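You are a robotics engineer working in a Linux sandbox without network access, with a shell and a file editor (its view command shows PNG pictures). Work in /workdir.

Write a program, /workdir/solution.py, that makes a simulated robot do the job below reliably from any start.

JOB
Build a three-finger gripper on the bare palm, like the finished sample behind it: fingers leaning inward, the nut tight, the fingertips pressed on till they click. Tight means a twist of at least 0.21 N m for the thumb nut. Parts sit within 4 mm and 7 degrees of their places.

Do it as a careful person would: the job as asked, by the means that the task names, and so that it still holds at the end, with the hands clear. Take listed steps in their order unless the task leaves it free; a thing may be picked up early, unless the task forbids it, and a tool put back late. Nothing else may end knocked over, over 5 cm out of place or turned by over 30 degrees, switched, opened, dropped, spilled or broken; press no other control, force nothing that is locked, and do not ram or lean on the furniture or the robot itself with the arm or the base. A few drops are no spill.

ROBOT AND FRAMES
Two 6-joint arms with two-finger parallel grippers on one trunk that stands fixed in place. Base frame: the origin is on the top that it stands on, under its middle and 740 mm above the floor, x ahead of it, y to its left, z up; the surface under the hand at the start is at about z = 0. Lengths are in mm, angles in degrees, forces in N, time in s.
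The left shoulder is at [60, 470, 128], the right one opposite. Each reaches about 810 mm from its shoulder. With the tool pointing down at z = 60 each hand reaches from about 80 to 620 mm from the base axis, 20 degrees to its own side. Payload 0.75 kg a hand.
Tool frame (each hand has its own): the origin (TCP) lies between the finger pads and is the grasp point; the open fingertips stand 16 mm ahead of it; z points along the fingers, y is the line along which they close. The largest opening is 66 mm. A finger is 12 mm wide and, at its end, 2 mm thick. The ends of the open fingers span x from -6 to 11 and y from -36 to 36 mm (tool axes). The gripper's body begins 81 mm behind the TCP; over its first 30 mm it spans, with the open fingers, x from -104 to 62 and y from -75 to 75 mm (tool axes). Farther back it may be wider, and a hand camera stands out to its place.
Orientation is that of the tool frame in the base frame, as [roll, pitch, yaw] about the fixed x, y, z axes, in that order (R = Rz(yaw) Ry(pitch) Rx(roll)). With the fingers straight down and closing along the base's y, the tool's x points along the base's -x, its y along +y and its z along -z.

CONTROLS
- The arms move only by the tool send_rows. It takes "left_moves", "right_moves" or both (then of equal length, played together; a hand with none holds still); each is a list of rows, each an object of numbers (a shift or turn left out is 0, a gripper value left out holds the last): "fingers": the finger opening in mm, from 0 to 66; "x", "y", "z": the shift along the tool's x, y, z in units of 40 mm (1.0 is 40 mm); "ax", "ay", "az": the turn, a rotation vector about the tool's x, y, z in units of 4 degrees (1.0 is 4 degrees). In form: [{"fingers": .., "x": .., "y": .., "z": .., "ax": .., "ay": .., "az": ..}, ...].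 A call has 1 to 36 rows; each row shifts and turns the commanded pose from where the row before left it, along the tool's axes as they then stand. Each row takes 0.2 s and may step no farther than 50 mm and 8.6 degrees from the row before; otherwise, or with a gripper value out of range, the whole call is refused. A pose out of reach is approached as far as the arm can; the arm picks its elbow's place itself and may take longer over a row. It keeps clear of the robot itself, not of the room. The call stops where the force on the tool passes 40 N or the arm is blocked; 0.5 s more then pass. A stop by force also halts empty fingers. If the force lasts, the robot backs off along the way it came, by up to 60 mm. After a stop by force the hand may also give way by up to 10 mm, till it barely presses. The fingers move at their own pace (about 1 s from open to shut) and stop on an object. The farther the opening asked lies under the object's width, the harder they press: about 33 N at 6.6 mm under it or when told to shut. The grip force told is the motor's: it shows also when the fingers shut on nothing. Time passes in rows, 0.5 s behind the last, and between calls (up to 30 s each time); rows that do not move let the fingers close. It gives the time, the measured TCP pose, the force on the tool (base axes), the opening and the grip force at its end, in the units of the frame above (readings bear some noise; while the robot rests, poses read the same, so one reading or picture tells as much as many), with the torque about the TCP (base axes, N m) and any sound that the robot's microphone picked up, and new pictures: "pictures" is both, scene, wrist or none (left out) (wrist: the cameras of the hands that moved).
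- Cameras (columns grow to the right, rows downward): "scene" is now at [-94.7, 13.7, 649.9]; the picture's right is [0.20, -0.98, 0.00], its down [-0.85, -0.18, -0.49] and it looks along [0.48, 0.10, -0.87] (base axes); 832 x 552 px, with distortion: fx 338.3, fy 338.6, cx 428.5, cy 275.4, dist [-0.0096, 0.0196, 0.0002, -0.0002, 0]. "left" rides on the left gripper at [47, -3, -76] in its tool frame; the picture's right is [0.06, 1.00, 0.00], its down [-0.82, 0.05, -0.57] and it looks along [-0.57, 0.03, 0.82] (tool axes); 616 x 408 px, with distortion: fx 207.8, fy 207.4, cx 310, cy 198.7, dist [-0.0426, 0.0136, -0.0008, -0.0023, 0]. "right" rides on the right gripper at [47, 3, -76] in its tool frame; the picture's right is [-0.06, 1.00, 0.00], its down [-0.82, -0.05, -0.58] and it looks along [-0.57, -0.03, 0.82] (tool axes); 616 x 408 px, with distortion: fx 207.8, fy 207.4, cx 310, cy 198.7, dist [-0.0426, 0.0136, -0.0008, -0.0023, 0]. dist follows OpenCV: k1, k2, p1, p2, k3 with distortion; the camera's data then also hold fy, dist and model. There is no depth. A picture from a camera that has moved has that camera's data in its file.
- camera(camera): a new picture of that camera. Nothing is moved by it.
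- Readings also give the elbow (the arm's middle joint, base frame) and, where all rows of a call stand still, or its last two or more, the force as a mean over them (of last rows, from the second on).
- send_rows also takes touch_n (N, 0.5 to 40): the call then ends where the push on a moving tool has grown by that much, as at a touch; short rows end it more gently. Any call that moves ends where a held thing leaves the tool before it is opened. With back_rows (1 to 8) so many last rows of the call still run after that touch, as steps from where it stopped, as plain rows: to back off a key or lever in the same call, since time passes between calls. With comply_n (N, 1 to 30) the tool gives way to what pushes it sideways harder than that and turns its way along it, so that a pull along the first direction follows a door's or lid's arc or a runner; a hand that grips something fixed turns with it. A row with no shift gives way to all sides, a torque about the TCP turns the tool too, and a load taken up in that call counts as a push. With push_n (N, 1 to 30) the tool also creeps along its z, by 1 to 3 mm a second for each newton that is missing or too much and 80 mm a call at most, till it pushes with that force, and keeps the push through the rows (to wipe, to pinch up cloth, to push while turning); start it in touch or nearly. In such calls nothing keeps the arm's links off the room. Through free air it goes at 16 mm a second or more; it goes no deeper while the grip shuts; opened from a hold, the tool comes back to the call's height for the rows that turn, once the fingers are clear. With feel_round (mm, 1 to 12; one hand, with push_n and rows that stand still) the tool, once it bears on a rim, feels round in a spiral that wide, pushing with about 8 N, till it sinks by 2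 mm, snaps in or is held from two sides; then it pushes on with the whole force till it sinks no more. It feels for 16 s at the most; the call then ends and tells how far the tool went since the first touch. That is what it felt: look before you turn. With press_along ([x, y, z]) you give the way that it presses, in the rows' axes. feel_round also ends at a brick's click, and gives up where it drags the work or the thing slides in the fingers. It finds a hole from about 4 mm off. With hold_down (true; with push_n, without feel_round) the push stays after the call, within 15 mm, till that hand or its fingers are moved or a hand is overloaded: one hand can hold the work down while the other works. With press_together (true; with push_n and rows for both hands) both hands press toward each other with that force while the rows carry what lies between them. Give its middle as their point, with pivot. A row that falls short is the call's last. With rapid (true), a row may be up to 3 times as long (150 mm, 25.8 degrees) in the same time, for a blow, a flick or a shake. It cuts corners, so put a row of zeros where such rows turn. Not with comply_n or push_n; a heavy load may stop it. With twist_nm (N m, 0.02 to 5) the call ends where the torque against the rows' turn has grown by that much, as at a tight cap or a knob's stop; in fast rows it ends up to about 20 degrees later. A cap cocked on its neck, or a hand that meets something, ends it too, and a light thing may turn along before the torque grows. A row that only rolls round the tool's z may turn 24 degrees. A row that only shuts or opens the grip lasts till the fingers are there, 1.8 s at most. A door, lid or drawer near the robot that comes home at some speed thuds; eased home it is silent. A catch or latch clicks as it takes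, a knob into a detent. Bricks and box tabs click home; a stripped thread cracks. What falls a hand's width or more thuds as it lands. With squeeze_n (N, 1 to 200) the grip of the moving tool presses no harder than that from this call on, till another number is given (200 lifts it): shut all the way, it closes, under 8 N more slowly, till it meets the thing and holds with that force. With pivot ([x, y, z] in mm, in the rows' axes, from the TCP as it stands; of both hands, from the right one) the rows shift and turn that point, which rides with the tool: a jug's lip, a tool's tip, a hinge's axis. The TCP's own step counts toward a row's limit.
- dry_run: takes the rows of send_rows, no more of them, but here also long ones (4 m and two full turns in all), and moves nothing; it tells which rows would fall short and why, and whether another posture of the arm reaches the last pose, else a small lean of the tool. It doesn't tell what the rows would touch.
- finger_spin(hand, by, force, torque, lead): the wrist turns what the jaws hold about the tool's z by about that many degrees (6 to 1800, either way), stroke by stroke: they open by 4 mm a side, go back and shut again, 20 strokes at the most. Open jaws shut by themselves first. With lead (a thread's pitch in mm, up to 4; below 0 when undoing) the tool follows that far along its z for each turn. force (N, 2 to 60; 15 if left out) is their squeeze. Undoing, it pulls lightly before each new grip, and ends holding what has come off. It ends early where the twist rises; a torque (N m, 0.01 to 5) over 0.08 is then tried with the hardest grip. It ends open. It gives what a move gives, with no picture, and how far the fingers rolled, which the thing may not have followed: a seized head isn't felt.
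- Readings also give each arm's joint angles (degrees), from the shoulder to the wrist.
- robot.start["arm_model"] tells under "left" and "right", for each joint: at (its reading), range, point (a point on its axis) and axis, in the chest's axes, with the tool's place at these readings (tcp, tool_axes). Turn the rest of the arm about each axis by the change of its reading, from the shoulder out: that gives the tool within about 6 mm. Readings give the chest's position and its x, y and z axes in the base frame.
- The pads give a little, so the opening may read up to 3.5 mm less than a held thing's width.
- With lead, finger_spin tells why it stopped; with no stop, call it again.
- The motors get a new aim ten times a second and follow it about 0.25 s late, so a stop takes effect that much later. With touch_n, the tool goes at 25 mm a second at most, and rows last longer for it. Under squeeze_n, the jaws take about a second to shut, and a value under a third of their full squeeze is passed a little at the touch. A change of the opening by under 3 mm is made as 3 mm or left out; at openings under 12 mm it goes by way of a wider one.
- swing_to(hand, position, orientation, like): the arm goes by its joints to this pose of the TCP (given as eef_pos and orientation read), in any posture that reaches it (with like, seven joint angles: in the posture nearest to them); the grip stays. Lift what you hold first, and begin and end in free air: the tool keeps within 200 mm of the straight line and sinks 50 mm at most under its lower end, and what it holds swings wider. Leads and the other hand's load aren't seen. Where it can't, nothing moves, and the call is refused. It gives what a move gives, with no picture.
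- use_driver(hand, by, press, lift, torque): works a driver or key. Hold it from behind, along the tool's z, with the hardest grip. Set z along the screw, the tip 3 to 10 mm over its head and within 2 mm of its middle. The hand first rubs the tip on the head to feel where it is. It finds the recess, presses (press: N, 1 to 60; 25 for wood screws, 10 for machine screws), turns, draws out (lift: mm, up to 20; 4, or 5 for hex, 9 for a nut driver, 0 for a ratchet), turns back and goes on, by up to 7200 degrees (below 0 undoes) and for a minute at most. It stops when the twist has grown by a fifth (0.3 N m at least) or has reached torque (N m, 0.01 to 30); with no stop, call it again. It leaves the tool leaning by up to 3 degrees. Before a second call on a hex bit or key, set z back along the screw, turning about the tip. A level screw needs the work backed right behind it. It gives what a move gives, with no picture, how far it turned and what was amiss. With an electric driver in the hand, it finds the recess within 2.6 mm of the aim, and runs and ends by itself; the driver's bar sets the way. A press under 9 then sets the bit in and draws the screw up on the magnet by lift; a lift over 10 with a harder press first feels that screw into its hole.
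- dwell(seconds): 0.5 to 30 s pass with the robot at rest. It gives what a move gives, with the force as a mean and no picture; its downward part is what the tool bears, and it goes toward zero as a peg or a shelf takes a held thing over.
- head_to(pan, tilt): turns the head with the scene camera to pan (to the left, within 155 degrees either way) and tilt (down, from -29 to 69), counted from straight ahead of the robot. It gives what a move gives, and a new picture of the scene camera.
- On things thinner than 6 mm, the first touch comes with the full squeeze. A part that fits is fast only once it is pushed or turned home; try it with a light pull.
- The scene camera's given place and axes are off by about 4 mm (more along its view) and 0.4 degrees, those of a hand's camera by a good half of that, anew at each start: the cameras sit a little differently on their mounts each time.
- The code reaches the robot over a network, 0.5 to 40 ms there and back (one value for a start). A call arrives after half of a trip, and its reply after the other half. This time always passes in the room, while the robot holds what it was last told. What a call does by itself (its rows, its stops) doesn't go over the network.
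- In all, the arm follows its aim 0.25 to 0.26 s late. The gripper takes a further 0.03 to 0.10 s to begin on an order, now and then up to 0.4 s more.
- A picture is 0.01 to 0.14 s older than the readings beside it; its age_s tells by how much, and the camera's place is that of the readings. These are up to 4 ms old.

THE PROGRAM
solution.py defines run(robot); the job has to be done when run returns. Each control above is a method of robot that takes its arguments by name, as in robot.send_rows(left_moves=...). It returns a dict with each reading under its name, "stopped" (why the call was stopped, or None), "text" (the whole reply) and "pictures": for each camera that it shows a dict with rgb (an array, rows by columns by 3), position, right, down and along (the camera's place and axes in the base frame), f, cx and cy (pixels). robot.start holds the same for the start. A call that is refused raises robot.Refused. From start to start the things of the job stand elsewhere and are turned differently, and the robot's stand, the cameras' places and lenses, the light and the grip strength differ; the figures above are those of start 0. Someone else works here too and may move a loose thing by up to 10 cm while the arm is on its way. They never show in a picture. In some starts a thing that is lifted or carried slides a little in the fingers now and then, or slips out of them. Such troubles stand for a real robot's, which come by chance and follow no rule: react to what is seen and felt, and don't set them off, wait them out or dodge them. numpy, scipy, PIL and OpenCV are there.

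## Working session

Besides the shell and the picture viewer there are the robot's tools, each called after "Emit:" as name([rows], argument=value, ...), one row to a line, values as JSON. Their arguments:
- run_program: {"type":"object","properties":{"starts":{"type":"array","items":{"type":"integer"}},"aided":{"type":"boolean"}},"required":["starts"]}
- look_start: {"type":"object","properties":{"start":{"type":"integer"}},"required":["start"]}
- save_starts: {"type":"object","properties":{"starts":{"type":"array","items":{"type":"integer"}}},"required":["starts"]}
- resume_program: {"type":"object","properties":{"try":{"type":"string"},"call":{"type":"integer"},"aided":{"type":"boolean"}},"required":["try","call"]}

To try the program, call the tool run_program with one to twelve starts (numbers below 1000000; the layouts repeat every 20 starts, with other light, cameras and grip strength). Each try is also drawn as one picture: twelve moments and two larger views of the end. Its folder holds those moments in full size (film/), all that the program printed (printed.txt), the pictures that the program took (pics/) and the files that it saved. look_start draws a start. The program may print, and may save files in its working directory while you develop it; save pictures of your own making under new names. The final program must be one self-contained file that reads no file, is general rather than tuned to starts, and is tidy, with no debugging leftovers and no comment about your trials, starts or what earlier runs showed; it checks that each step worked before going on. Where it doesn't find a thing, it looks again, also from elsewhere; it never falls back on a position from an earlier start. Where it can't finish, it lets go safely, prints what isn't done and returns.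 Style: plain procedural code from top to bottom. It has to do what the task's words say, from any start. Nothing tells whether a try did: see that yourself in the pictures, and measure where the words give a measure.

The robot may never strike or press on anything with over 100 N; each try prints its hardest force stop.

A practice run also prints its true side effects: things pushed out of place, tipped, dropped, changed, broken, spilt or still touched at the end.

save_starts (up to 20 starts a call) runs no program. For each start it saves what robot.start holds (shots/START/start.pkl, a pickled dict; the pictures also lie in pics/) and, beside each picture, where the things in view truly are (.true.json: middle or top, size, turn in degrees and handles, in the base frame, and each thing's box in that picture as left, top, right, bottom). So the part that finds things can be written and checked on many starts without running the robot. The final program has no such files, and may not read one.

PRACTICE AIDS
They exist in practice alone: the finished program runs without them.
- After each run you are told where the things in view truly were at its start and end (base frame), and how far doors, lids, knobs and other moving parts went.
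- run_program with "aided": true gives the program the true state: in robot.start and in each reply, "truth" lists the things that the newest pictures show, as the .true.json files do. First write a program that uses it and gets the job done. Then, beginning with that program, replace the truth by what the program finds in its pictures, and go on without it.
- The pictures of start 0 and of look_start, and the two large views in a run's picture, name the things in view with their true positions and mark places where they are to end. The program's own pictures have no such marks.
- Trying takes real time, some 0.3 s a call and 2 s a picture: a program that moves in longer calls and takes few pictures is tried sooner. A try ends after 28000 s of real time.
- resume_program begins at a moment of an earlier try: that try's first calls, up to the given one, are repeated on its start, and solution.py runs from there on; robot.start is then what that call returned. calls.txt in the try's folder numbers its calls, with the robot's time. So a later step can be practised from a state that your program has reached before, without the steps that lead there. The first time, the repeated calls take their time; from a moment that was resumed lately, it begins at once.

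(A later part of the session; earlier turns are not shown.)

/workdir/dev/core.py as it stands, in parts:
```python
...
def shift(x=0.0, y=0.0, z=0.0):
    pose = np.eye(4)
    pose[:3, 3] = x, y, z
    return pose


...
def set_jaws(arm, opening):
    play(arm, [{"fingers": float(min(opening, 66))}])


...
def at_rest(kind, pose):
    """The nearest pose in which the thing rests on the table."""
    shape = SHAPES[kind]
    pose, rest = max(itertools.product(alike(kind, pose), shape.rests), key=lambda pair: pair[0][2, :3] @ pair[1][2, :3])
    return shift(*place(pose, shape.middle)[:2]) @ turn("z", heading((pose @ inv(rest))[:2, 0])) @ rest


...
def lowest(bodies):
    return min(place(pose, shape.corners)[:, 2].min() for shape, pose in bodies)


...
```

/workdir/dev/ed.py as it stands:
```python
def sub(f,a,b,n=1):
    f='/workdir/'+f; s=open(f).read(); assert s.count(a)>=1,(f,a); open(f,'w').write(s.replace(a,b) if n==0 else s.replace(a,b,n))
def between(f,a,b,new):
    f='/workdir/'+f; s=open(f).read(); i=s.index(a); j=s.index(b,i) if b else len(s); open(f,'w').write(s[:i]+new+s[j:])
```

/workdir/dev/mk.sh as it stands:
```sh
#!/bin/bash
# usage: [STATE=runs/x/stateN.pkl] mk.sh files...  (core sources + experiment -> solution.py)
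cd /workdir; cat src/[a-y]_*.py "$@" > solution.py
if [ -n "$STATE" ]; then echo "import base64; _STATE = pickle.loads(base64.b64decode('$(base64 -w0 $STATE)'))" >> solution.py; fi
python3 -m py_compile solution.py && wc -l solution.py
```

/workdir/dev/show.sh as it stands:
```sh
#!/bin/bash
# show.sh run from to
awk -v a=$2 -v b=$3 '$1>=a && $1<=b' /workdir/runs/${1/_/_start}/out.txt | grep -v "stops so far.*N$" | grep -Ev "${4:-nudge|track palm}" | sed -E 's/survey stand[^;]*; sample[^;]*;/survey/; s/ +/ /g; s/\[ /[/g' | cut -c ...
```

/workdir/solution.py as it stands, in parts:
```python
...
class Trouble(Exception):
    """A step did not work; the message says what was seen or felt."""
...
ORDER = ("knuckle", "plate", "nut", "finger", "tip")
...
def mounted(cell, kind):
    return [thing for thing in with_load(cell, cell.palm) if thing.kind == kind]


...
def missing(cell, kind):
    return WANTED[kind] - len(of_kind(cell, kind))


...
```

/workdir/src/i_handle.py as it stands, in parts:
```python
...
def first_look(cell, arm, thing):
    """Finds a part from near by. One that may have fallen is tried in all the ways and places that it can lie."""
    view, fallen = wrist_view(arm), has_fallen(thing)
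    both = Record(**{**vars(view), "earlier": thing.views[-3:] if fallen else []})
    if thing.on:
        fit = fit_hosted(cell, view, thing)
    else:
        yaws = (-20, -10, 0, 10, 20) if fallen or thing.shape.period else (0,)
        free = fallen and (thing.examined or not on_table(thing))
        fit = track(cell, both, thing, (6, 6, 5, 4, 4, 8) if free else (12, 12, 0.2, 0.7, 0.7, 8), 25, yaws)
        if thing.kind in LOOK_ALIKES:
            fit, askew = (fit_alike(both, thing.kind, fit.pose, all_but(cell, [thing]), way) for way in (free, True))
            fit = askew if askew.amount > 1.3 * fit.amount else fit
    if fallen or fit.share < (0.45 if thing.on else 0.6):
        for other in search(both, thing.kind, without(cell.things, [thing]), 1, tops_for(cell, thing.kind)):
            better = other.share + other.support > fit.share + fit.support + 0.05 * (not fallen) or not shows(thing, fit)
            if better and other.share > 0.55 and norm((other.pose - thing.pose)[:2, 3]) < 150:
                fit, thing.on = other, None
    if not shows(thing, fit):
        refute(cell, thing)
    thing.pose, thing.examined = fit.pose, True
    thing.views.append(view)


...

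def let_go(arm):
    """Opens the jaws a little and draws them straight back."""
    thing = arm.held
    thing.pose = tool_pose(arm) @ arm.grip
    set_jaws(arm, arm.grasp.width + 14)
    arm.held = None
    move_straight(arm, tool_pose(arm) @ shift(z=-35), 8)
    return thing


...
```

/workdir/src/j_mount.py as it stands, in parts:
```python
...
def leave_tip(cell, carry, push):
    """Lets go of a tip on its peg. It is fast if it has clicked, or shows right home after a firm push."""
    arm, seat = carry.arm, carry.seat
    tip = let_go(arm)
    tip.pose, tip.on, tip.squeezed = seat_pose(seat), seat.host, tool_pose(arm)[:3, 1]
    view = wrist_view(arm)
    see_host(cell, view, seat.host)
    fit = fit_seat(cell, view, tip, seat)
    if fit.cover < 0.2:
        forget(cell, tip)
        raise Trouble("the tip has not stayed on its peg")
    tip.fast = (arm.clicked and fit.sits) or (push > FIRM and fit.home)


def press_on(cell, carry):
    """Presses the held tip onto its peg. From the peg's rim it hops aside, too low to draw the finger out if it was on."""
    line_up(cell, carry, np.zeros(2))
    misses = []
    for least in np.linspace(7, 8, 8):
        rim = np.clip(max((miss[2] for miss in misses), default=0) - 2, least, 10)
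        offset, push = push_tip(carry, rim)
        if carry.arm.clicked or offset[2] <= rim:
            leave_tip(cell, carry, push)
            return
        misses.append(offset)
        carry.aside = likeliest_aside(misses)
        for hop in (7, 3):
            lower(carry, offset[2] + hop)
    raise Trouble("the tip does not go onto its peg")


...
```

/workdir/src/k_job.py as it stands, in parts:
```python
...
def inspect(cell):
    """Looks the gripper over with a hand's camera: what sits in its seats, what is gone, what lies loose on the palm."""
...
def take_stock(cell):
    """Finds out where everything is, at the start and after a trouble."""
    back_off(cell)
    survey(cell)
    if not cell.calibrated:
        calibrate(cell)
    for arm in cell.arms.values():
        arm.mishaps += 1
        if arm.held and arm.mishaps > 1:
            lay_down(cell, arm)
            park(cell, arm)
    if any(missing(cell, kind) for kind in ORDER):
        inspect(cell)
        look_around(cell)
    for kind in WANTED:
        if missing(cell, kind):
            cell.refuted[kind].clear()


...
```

```bash
cd /workdir; export OMP_NUM_THREADS=1 OPENBLAS_NUM_THREADS=1; PYTHONPATH=dev python3 - <<'EOF'
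from ed import *
sub('src/i_handle.py','''            fit = askew if askew.amount > 1.3 * fit.amount else fit
''','''            askew.pose = askew.pose if free else at_rest(thing.kind, askew.pose)
            fit = askew if askew.amount > 1.3 * fit.amount else fit
''')
sub('src/i_handle.py','''    thing.pose, thing.examined = fit.pose, True
''','''    sunk = max(0, -1 - lowest([(thing.shape, fit.pose)]))
    thing.pose, thing.examined = shift(z=sunk) @ fit.pose, True
''')
EOF
dev/show.sh 033_196 537 712 "nudge|lower|track palm|grip share|survey|back_off" 190; H=260 python3 dev/pic.py 033_196:f540:first 033_196:f544 033_196:f552:first 033_196:f556 033_196:f573:first 033_196:f631:first  033_196:f634:first 033_196:f636 033_196:f645
```

```text
537 examine
540 track tip share 0.71 amt 20 cover 0.00 [-2.37 2.49 -2.02 -2.23 1.69 2.94]
540 first tip share 0.93 [346. -63. 68.] tilt 91
540 examine
544 track tip share 0.45 amt 16 cover 0.00 [31.71 6.46 5.02 2.64 -2. 23.59]
544 TROUBLE in first_look : the tip is not where it was seen
549 examine
552 track tip share 0.75 amt 22 cover 0.00 [-0.87 1.81 -2.83 -4.34 0.4 -1.55]
552 first tip share 0.87 [347. -64. 69.] tilt 92
552 examine
556 track tip share 0.46 amt 15 cover 0.00 [28.3 1.2 0.79 0.09 0.61 9.45]
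556 TROUBLE in first_look : the tip is not where it was seen
561 inspect
569 seatfit finger share 0.39 cover 0.05 [0.37 0.23 9.18 0.58 -0.41 2.12] False
569 seatfit finger share 0.54 cover 0.00 [-0.77 -1.44 5.73 -1.09 1.42 -0.81] False
569 seatfit finger share 0.50 cover 0.00 [-0.16 -2.67 -0.21 -2.86 0.11 -0.88] False
569 seatfit finger share 0.76 cover 0.82 [-0.07 -0.15 -0.03 -0.34 0.3 0.05] True
569 seatfit finger share 0.79 cover 0.84 [0.46 -0.04 0.53 -0.25 -0.11 0.24] True
569 seatfit finger share 0.84 cover 0.73 [0.28 -0.02 1.42 -0.22 0.18 0.5 ] True
569 seatfit finger share 0.47 cover 0.04 [1.45 2.83 6.5 2.4 -1.49 2.77] False
569 seatfit finger share 0.47 cover 0.00 [-0.96 -1.96 2.61 -1.26 1.5 -2.31] False
569 seatfit finger share 0.49 cover 0.00 [-0.17 -3.04 9.17 -3.14 0.14 -0.98] False
569 seatfit tip share 1.00 cover 0.77 [0.47 -0.73 -0.66 -0.31 0.02 -0. ] True
569 seatfit tip share 1.00 cover 0.80 [0.31 -0.74 -0.13 -0.05 0.3 0. ] True
569 seatfit tip share 0.95 cover 0.91 [0.07 -0.46 -0.26 -0.35 0.16 -0. ] True
569 seatfit tip share 0.23 cover 0.00 [0.14 -0.1 0.8 -0.02 -0.08 0. ] False
569 seatfit tip share 0.23 cover 0.00 [0.26 -0.04 3.58 0.01 -0.2 0. ] False
569 seatfit tip share 0.11 cover 0.00 [0.1 -0.22 3.3 -0.15 -0.06 -0. ] False
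570 look_around
570 examine
573 track finger share 0.90 amt 157 cover 0.78 [-0.93 -0.35 1.01 -1.14 0.34 -0.33]
573 first finger share 0.90 [290. 12. 73.] tilt 87
573 plan finger left pitch 105 w 20.0 cost 28.55 from [243.02 -2.52 70.33] to [127.68 36.98 9. ] RELAY tilt 87>90 7.8s real 1163s
577 track finger share 0.83 amt 116 cover 0.85 [0.21 3.16 -0.15 -0.77 -1.05 -0.75]
577 first finger share 0.83 [290. 14. 74.] tilt 87
577 pick
579 track finger share 0.73 amt 110 cover 0.81 [-0.08 0.1 -1.03 1.32 -0.78 0.15]
587 put_down
592 let_go
594 examine
598 track finger share 0.83 amt 142 cover 0.63 [-0.73 -2.46 0.32 -0.12 0.46 0.6 ]
598 first finger share 0.84 [161. -4. 9.] tilt 90
598 plan finger right pitch 45 w 24.4 cost 18.06 from [128.01 32.59 9.37] to [296.99 -41.64 64.79] seat tilt 90>1 6.2s real 1245s
601 track finger share 0.64 amt 112 cover 0.41 [-0.35 0.47 0.95 -0.2 -1.22 -0.28]
601 first finger share 0.64 [160. -4. 11.] tilt 89
601 pick
603 track finger share 0.63 amt 106 cover 0.36 [-0.04 0.27 0.18 0.29 -0.25 0.04]
610 mount
612 line_up
624 let_go
627 seatfit finger share 0.86 cover 0.49 [-0.16 0.15 1.23 0.56 -0.43 0.88] True
627 SEATED finger None
627 TROUBLE in plan : nothing
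627 examine
631 track tip share 0.24 amt 3 cover 0.00 [-8.68 20.62 0. 0.01 0.01 -0. ]
631 first tip share 0.77 [347. -65. 70.] tilt 94
631 plan tip right pitch 105 w 22.0 cost 20.52 from [354.6 -75.58 70.81] to [170.56 50.56 11. ] RELAY tilt 94>90 16.5s real 1351s
634 track tip share 0.83 amt 53 cover 0.00 [-0.05 0.28 0.12 0.72 0.52 0.13]
634 first tip share 0.83 [347. -64. 70.] tilt 93
634 pick
636 track tip share 0.75 amt 59 cover 0.00 [0.08 -0.23 0.36 -0.41 -0.31 -0.16]
636 TROUBLE in pick : the tip is not where it was seen
642 track tip share 0.00 amt 0 cover 0.00 [0.03 3.37 -0. 0. -0. -0.03]
642 examine
645 track tip share 0.71 amt 30 cover 0.00 [3.05 -6.1 0.43 -4.82 0.1 -28.33]
645 TROUBLE in first_look : the tip is not where it was seen
650 track tip share 0.50 amt 8 cover 0.00 [0.01 -0.03 0. -0. 0. -0.11]
650 inspect
658 seatfit finger share 0.63 cover 0.60 [0.63 -0.64 2.51 -0.5 -0.64 -1.12] True
658 seatfit finger share 0.54 cover 0.44 [-0.17 -0.57 2.15 -0.13 0.96 0.49] True
658 seatfit finger share 0.41 cover 0.12 [-0.05 -0.38 2.9 -0.47 0.08 -1.15] False
658 seatfit finger share 0.73 cover 0.76 [0.26 -0.52 0.43 -0.56 -0.14 -0.07] True
658 seatfit finger share 0.77 cover 0.78 [0.56 -0.44 1.09 -0.48 -0.12 0.53] True
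658 seatfit finger share 0.93 cover 0.54 [0.42 -0.39 1.59 -0.32 0.09 1.3 ] True
658 seatfit tip share 1.00 cover 0.74 [0.41 -0.69 -0.98 -0.15 0.23 0. ] True
658 seatfit tip share 1.00 cover 0.80 [0.1 -0.76 -0.39 -0.23 0.33 0. ] True
658 seatfit tip share 0.97 cover 0.90 [0.02 -0.47 -0.41 -0.14 0. -0. ] True
658 seatfit tip share 1.00 cover 0.86 [0.12 0.11 -0.47 -0.23 0.03 0.01] True
658 seatfit tip share 0.98 cover 0.88 [0.01 -0.13 -0.09 -0.18 0.25 0. ] True
658 seatfit tip share 0.98 cover 0.86 [-0.15 -0.31 0.13 -0.07 0.41 -0. ] True
658 seatfit tip share 0.21 cover 0.00 [0.07 -0.11 0.68 -0.02 -0.04 -0. ] False
658 seatfit tip share 0.19 cover 0.01 [0.36 0.88 -1.26 0.53 -0.24 0.02] False
658 seatfit tip share 0.08 cover 0.01 [-0.09 0.36 -0.34 0.24 0.05 0.01] False
659 look_around
659 press_home
668 seized right pitch 15 y [-0.71 0.7 0. ] was [0. 0. 1.] open 20.3
675 pushed [0.03 -0.11 2.15] 24.6 rim inf
675 let_go
678 seatfit tip share 1.00 cover 0.89 [0.51 0.11 0.19 -0.09 -0.46 0. ] True
678 LEFT TIP fast True push 24.6 click False []
678 examine
681 track tip share 0.84 amt 49 cover 0.00 [-1.77 1.32 -0.91 -1.49 -1.27 -1.04]
681 first tip share 0.81 [346. -64. 68.] tilt 92
681 plan tip right pitch 120 w 22.0 cost 23.11 from [354.23 -74.53 68.93] to [170.56 -50.56 11. ] RELAY tilt 92>90 11.1s real 1464s
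684 track tip share 0.98 amt 46 cover 0.15 [0.25 -0.94 2. 1.39 0.98 -0.97]
684 first tip share 0.97 [347. -65. 71.] tilt 90
684 pick
686 track tip share 0.96 amt 52 cover 0.32 [-0.01 0.3 -0.3 0.35 0.25 0.38]
692 seized right pitch 120 y [0.81 0.58 -0.01] was [0. 0. 1.] open 19.5
694 put_down
701 let_go
703 examine
706 track tip share 1.00 amt 41 cover 0.77 [1.67 0.53 0.01 -0.1 -0.09 -3.13]
706 first tip share 1.00 [182. -60. 11.] tilt 90
706 plan tip right pitch 45 w 22.0 cost 11.23 from [173.17 -50.07 11.08] to [320.21 27.16 155.48] seat tilt 90>0 18.7s real 1535s
710 track tip share 0.99 amt 46 cover 0.45 [-0.56 -1.07 1.69 2.69 2.77 1.98]
710 first tip share 0.99 [181. -60. 12.] tilt 95
710 pick
712 track tip share 0.96 amt 50 cover 0.35 [0.04 0.21 0.17 -0.23 -0.22 -0.09]
```

View /tmp/m.png

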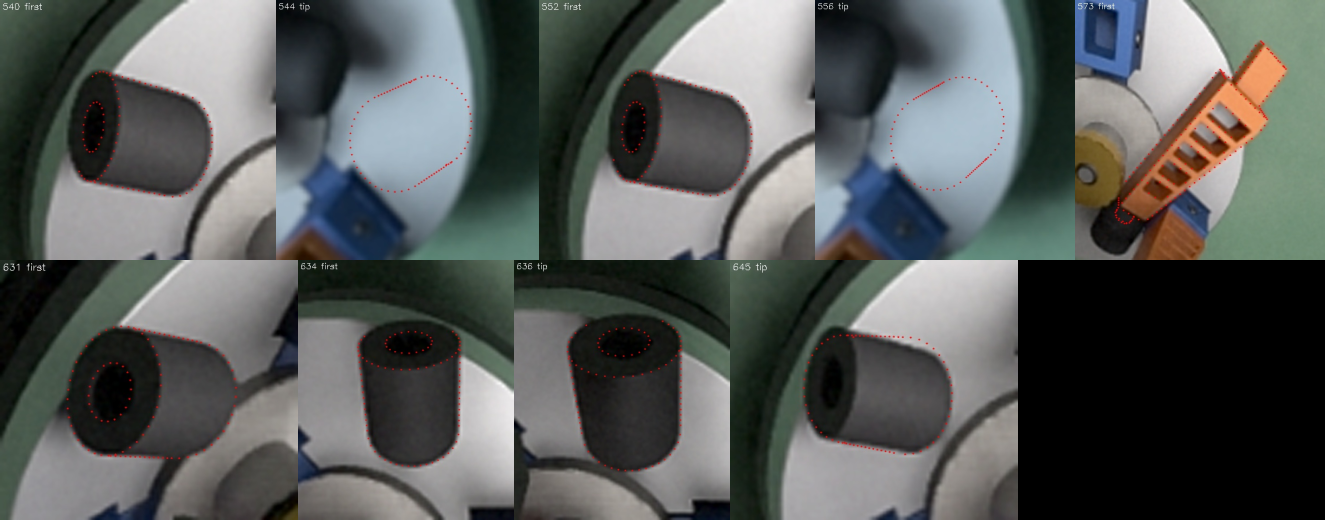

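```bash
cd /workdir; export OMP_NUM_THREADS=1 OPENBLAS_NUM_THREADS=1; PYTHONPATH=dev python3 - <<'EOF'
from ed import *
sub('src/k_job.py','''    if any(missing(cell, kind) for kind in ORDER):
        inspect(cell)
''','''    if any(missing(cell, kind) or mounted(cell, kind) for kind in ORDER):
        inspect(cell)
''')
sub('src/j_mount.py','''        if carry.arm.clicked or offset[2] <= rim:
''','''        if not carry.arm.clicked and push < 4:
            raise Trouble("the tip meets no peg")
        if carry.arm.clicked or offset[2] <= rim:
''')
EOF
cat > /tmp/probe.py <<'EOF'
def show(r, tag):
    t = r.get("truth"); t = t["things"] if isinstance(t, dict) else t
    print(tag, r["clock"], "open", r["right_opening"], "grip", r["right_grasp_force"], r["right_eef_pos"], r.get("heard"),
          [(x["name"][-6:], x["centre"], x["tilt"]) for x in t or [] if x["centre"][2] > 60 and x["name"][-6:] in ("finger", "gertip")])
def run(robot):
    show(robot.start, "start")
    show(robot.send_rows(right_moves=[{}], pictures="wrist"), "rest")
    for i in range(3):
        show(robot.send_rows(right_moves=[{"z": -0.12}] * 2, pictures="wrist"), "up")
EOF
cp /tmp/probe.py solution.py
```

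```text
(no output)
```

Emit:
resume_program(try="033_start196", call=443, aided=true)

```text
start 196: the program ran to its end; ended at 649 s after 4 calls; force stops 0; side effects: none; picture: runs/034_start196/film.png
truly, at the start (base frame, mm): gripper palm middle [333.0, -5.0, 48.0], turned -103.0 degrees; clamp plate middle [438.0, 190.0, 11.0], turned 42.0 degrees; knuckle middle [430.0, 287.0, 19.0], turned -157.0 degrees; gripper finger middle [391.0, -148.0, 55.0], turned -62.0 degrees; knuckle middle [497.0, 362.0, 19.0], turned 39.0 degrees; gripper finger middle [417.0, -196.0, 55.0], turned -62.0 degrees; knuckle middle [321.0, 258.0, 19.0], turned -164.0 degrees; gripper finger middle [443.0, -245.0, 55.0], turned -62.0 degrees; thumb nut middle [261.0, 151.0, 8.0], turned 144.0 degrees; rubber fingertip middle [222.0, -161.0, 14.0], turned -55.0 degrees; rubber fingertip middle [303.0, -190.0, 14.0], turned -61.0 degrees; rubber fingertip middle [225.0, -280.0, 14.0], turned -112.0 degrees; finger holder middle [419.0, -199.0, 12.0], turned -62.0 degrees
truly, at the end (base frame, mm): gripper palm middle [332.0, -9.0, 48.0], turned -104.0 degrees; clamp plate middle [331.0, -9.0, 69.0], turned 14.0 degrees; knuckle middle [320.0, 30.0, 65.0], turned 107.0 degrees; gripper finger middle [330.0, 14.0, 104.0], turned 89.0 degrees; knuckle middle [370.0, -18.0, 65.0], turned -14.0 degrees; gripper finger middle [374.0, -19.0, 115.0], turned -14.0 degrees; knuckle middle [303.0, -38.0, 65.0], turned -134.0 degrees; gripper finger middle [319.0, 35.0, 115.0], turned 108.0 degrees; thumb nut middle [332.0, -9.0, 87.0], turned 157.0 degrees; rubber fingertip middle [366.0, 38.0, 72.0], turned -17.0 degrees; rubber fingertip middle [303.0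, -190.0, 14.0], turned -61.0 degrees; rubber fingertip middle [225.0, -280.0, 14.0], turned -112.0 degrees; finger holder middle [419.0, -199.0, 12.0], turned -62.0 degrees
start 645.9 open 36.3 grip 0.1 [307.8, -27.2, 172.8] None [('finger', [297.0, -39.0, 116.0], 4), ('finger', [374.0, -19.0, 115.0], 0), ('finger', [319.0, 33.0, 115.0], 0), ('gertip', [300.0, -30.0, 169.0], 5)]
rest 646.6 open 36.3 grip 0.0 [307.7, -27.2, 172.9] None [('finger', [297.0, -39.0, 116.0], 4), ('finger', [374.0, -19.0, 115.0], 0), ('finger', [319.0, 33.0, 115.0], 0), ('gertip', [300.0, -30.0, 169.0], 5)]
up 647.6 open 36.3 grip 0.0 [307.1, -28.3, 179.6] None [('finger', [297.0, -39.0, 123.0], 4), ('finger', [374.0, -19.0, 115.0], 0), ('finger', [319.0, 33.0, 115.0], 0), ('gertip', [299.0, -31.0, 176.0], 5)]
up 648.5 open 36.3 grip 0.1 [306.9, -28.3, 191.6] None [('finger', [293.0, -35.0, 133.0], 4), ('finger', [374.0, -19.0, 115.0], 0), ('finger', [319.0, 33.0, 115.0], 0), ('gertip', [301.0, -31.0, 186.0], 4)]
up 649.5 open 36.3 grip 0.1 [306.9, -28.8, 205.9] None [('finger', [330.0, 14.0, 104.0], 118), ('finger', [374.0, -19.0, 115.0], 0), ('finger', [319.0, 35.0, 115.0], 2), ('gertip', [366.0, 38.0, 72.0], 117)]
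```

```bash
cd /workdir; cat > solution.py <<'EOF'
def show(r, tag):
    t = r.get("truth"); t = t["things"] if isinstance(t, dict) else t
    print(tag, r["clock"], "open", r["right_opening"], "grip", r["right_grasp_force"], r["right_eef_pos"], r.get("heard"),
          [(x["name"][-6:], x["centre"], x["tilt"]) for x in t or [] if x["centre"][2] > 40 and x["centre"][1] < 0 and x["centre"][0] < 350 and x["name"][-6:] in ("finger", "gertip", "r palm")])
def run(robot):
    show(robot.send_rows(right_moves=[{}], pictures="wrist"), "rest")
    for o in (42, 48, 56):
        show(robot.send_rows(right_moves=[{"fingers": o}], pictures="wrist"), "open")
    for i in range(3):
        show(robot.send_rows(right_moves=[{"z": -0.12}] * 2, pictures="wrist"), "up")
EOF
```

```text
(no output)
```

Emit:
resume_program(try="033_start196", call=443, aided=true)

```text
start 196: the program ran to its end; ended at 652 s after 7 calls; force stops 0; side effects: none; picture: runs/035_start196/film.png
truly, at the start (base frame, mm): gripper palm middle [333.0, -5.0, 48.0], turned -103.0 degrees; clamp plate middle [438.0, 190.0, 11.0], turned 42.0 degrees; knuckle middle [430.0, 287.0, 19.0], turned -157.0 degrees; gripper finger middle [391.0, -148.0, 55.0], turned -62.0 degrees; knuckle middle [497.0, 362.0, 19.0], turned 39.0 degrees; gripper finger middle [417.0, -196.0, 55.0], turned -62.0 degrees; knuckle middle [321.0, 258.0, 19.0], turned -164.0 degrees; gripper finger middle [443.0, -245.0, 55.0], turned -62.0 degrees; thumb nut middle [261.0, 151.0, 8.0], turned 144.0 degrees; rubber fingertip middle [222.0, -161.0, 14.0], turned -55.0 degrees; rubber fingertip middle [303.0, -190.0, 14.0], turned -61.0 degrees; rubber fingertip middle [225.0, -280.0, 14.0], turned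 -112.0 degrees; finger holder middle [419.0, -199.0, 12.0], turned -62.0 degrees
truly, at the end (base frame, mm): gripper palm middle [332.0, -9.0, 48.0], turned -104.0 degrees; clamp plate middle [331.0, -9.0, 69.0], turned 14.0 degrees; knuckle middle [320.0, 29.0, 65.0], turned 106.0 degrees; gripper finger middle [300.0, -41.0, 115.0], turned -134.0 degrees; knuckle middle [370.0, -18.0, 65.0], turned -14.0 degrees; gripper finger middle [374.0, -19.0, 115.0], turned -14.0 degrees; knuckle middle [303.0, -38.0, 65.0], turned -134.0 degrees; gripper finger middle [319.0, 33.0, 115.0], turned 106.0 degrees; thumb nut middle [332.0, -9.0, 87.0], turned 157.0 degrees; rubber fingertip middle [306.0, -35.0, 168.0], turned -70.0 degrees; rubber fingertip middle [303.0, -190.0, 14.0], turned -61.0 degrees; rubber fingertip middle [225.0, -280.0, 14.0], turned -112.0 degrees; finger holder middle [419.0, -199.0, 12.0], turned -62.0 degrees
rest 646.6 open 36.3 grip 0.0 [307.7, -27.2, 172.9] None [('r palm', [332.0, -9.0, 48.0], 0), ('finger', [297.0, -39.0, 116.0], 4), ('gertip', [300.0, -30.0, 169.0], 5)]
open 647.6 open 42.1 grip 0.1 [307.7, -27.3, 173.0] None [('r palm', [332.0, -9.0, 48.0], 0), ('finger', [301.0, -42.0, 115.0], 2), ('gertip', [308.0, -37.0, 168.0], 2)]
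open 648.5 open 48.0 grip 0.1 [307.7, -27.3, 173.2] None [('r palm', [332.0, -9.0, 48.0], 0), ('finger', [300.0, -41.0, 115.0], 0), ('gertip', [306.0, -35.0, 168.0], 1)]
open 649.5 open 56.2 grip 0.2 [307.6, -27.3, 173.3] None [('r palm', [332.0, -9.0, 48.0], 0), ('finger', [300.0, -41.0, 115.0], 0), ('gertip', [306.0, -35.0, 168.0], 1)]
up 650.4 open 56.2 grip 0.1 [306.7, -28.6, 178.7] None [('r palm', [332.0, -9.0, 48.0], 0), ('finger', [300.0, -41.0, 115.0], 0), ('gertip', [306.0, -35.0, 168.0], 1)]
up 651.4 open 56.2 grip 0.1 [306.8, -28.4, 192.1] None [('r palm', [332.0, -9.0, 48.0], 0), ('finger', [300.0, -41.0, 115.0], 0), ('gertip', [306.0, -35.0, 168.0], 1)]
up 652.3 open 56.2 grip 0.0 [306.2, -29.3, 202.5] None [('r palm', [332.0, -9.0, 48.0], 0), ('finger', [300.0, -41.0, 115.0], 0), ('gertip', [306.0, -35.0, 168.0], 1)]
```

```bash
cd /workdir; export OMP_NUM_THREADS=1 OPENBLAS_NUM_THREADS=1; PYTHONPATH=dev python3 - <<'EOF'
from ed import *
sub('src/i_handle.py','''def let_go(arm):
    """Opens the jaws a little and draws them straight back."""
''','''def let_go(arm, wider=14):
    """Opens the jaws by that much and draws them straight back."""
''')
sub('src/i_handle.py','''set_jaws(arm, arm.grasp.width + 14)
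    arm.held = None''','''set_jaws(arm, arm.grasp.width + wider)
    arm.held = None''')
sub('src/j_mount.py','''    """Lets go of a tip on its peg. It is fast if it has clicked, or shows right home after a firm push."""
    arm, seat = carry.arm, carry.seat
    tip = let_go(arm)
''','''    """Lets go of a tip on its peg. It is fast if it has clicked, or shows right home after a firm push.

    The jaws open farther than the finger can sway, as rubber may cling to one of them.
    """
    arm, seat = carry.arm, carry.seat
    tip = let_go(arm, 34)
''')
EOF
cat dev/x_drop.py; dev/mk.sh dev/x_trace.py dev/x_drop.py
```

```text
# ================= development only: lets parts fall on purpose to try the recovery
_D = Record(rng=None, count=0, kinds=[])
_move_joints = move_joints
def move_joints(arm, goals, pace=30.0):
    caller = sys._getframe(1).f_code.co_name
    if _D.rng is None:
        _D.rng = np.random.default_rng(int(abs(arm.robot.start["pictures"]["scene"]["position"][0]) * 1000) + int(arm.robot.start["pictures"]["scene"]["rgb"].sum()) % 1000)
    if caller == "travel" and arm.held and _D.count < 4 and arm.held.kind not in _D.kinds and _D.rng.random() < DROP_P[arm.held.kind]:
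        _D.count += 1; _D.kinds.append(arm.held.kind)
        way = [arm.q + arm.bias] + list(goals)
        length = np.r_[0, np.cumsum([norm(place(links(arm, b)[2], (0, 0, 0)) - place(links(arm, a)[2], (0, 0, 0))) for a, b in zip(way, way[1:])])]
        at = _D.rng.random() * length[-1]; i = np.searchsorted(length, at) - 1
        _move_joints(arm, way[1:i + 1] + [way[i] + (way[i + 1] - way[i]) * (at - length[i]) / (length[i + 1] - length[i])], pace)
        log("TROUBLE in TEST : drop", arm.held.kind, tool_pose(arm)[:3, 3].round())
        set_jaws(arm, arm.grasp.width + 10); set_jaws(arm, 0)
        e = Trouble("test drop of the " + arm.held.kind); e.seen = 1
        raise e
    return _move_joints(arm, goals, pace)
DROP_P = dict(knuckle=0.25, plate=0.3, nut=0.5, finger=0.4, tip=0.5)
2242 solution.py
```

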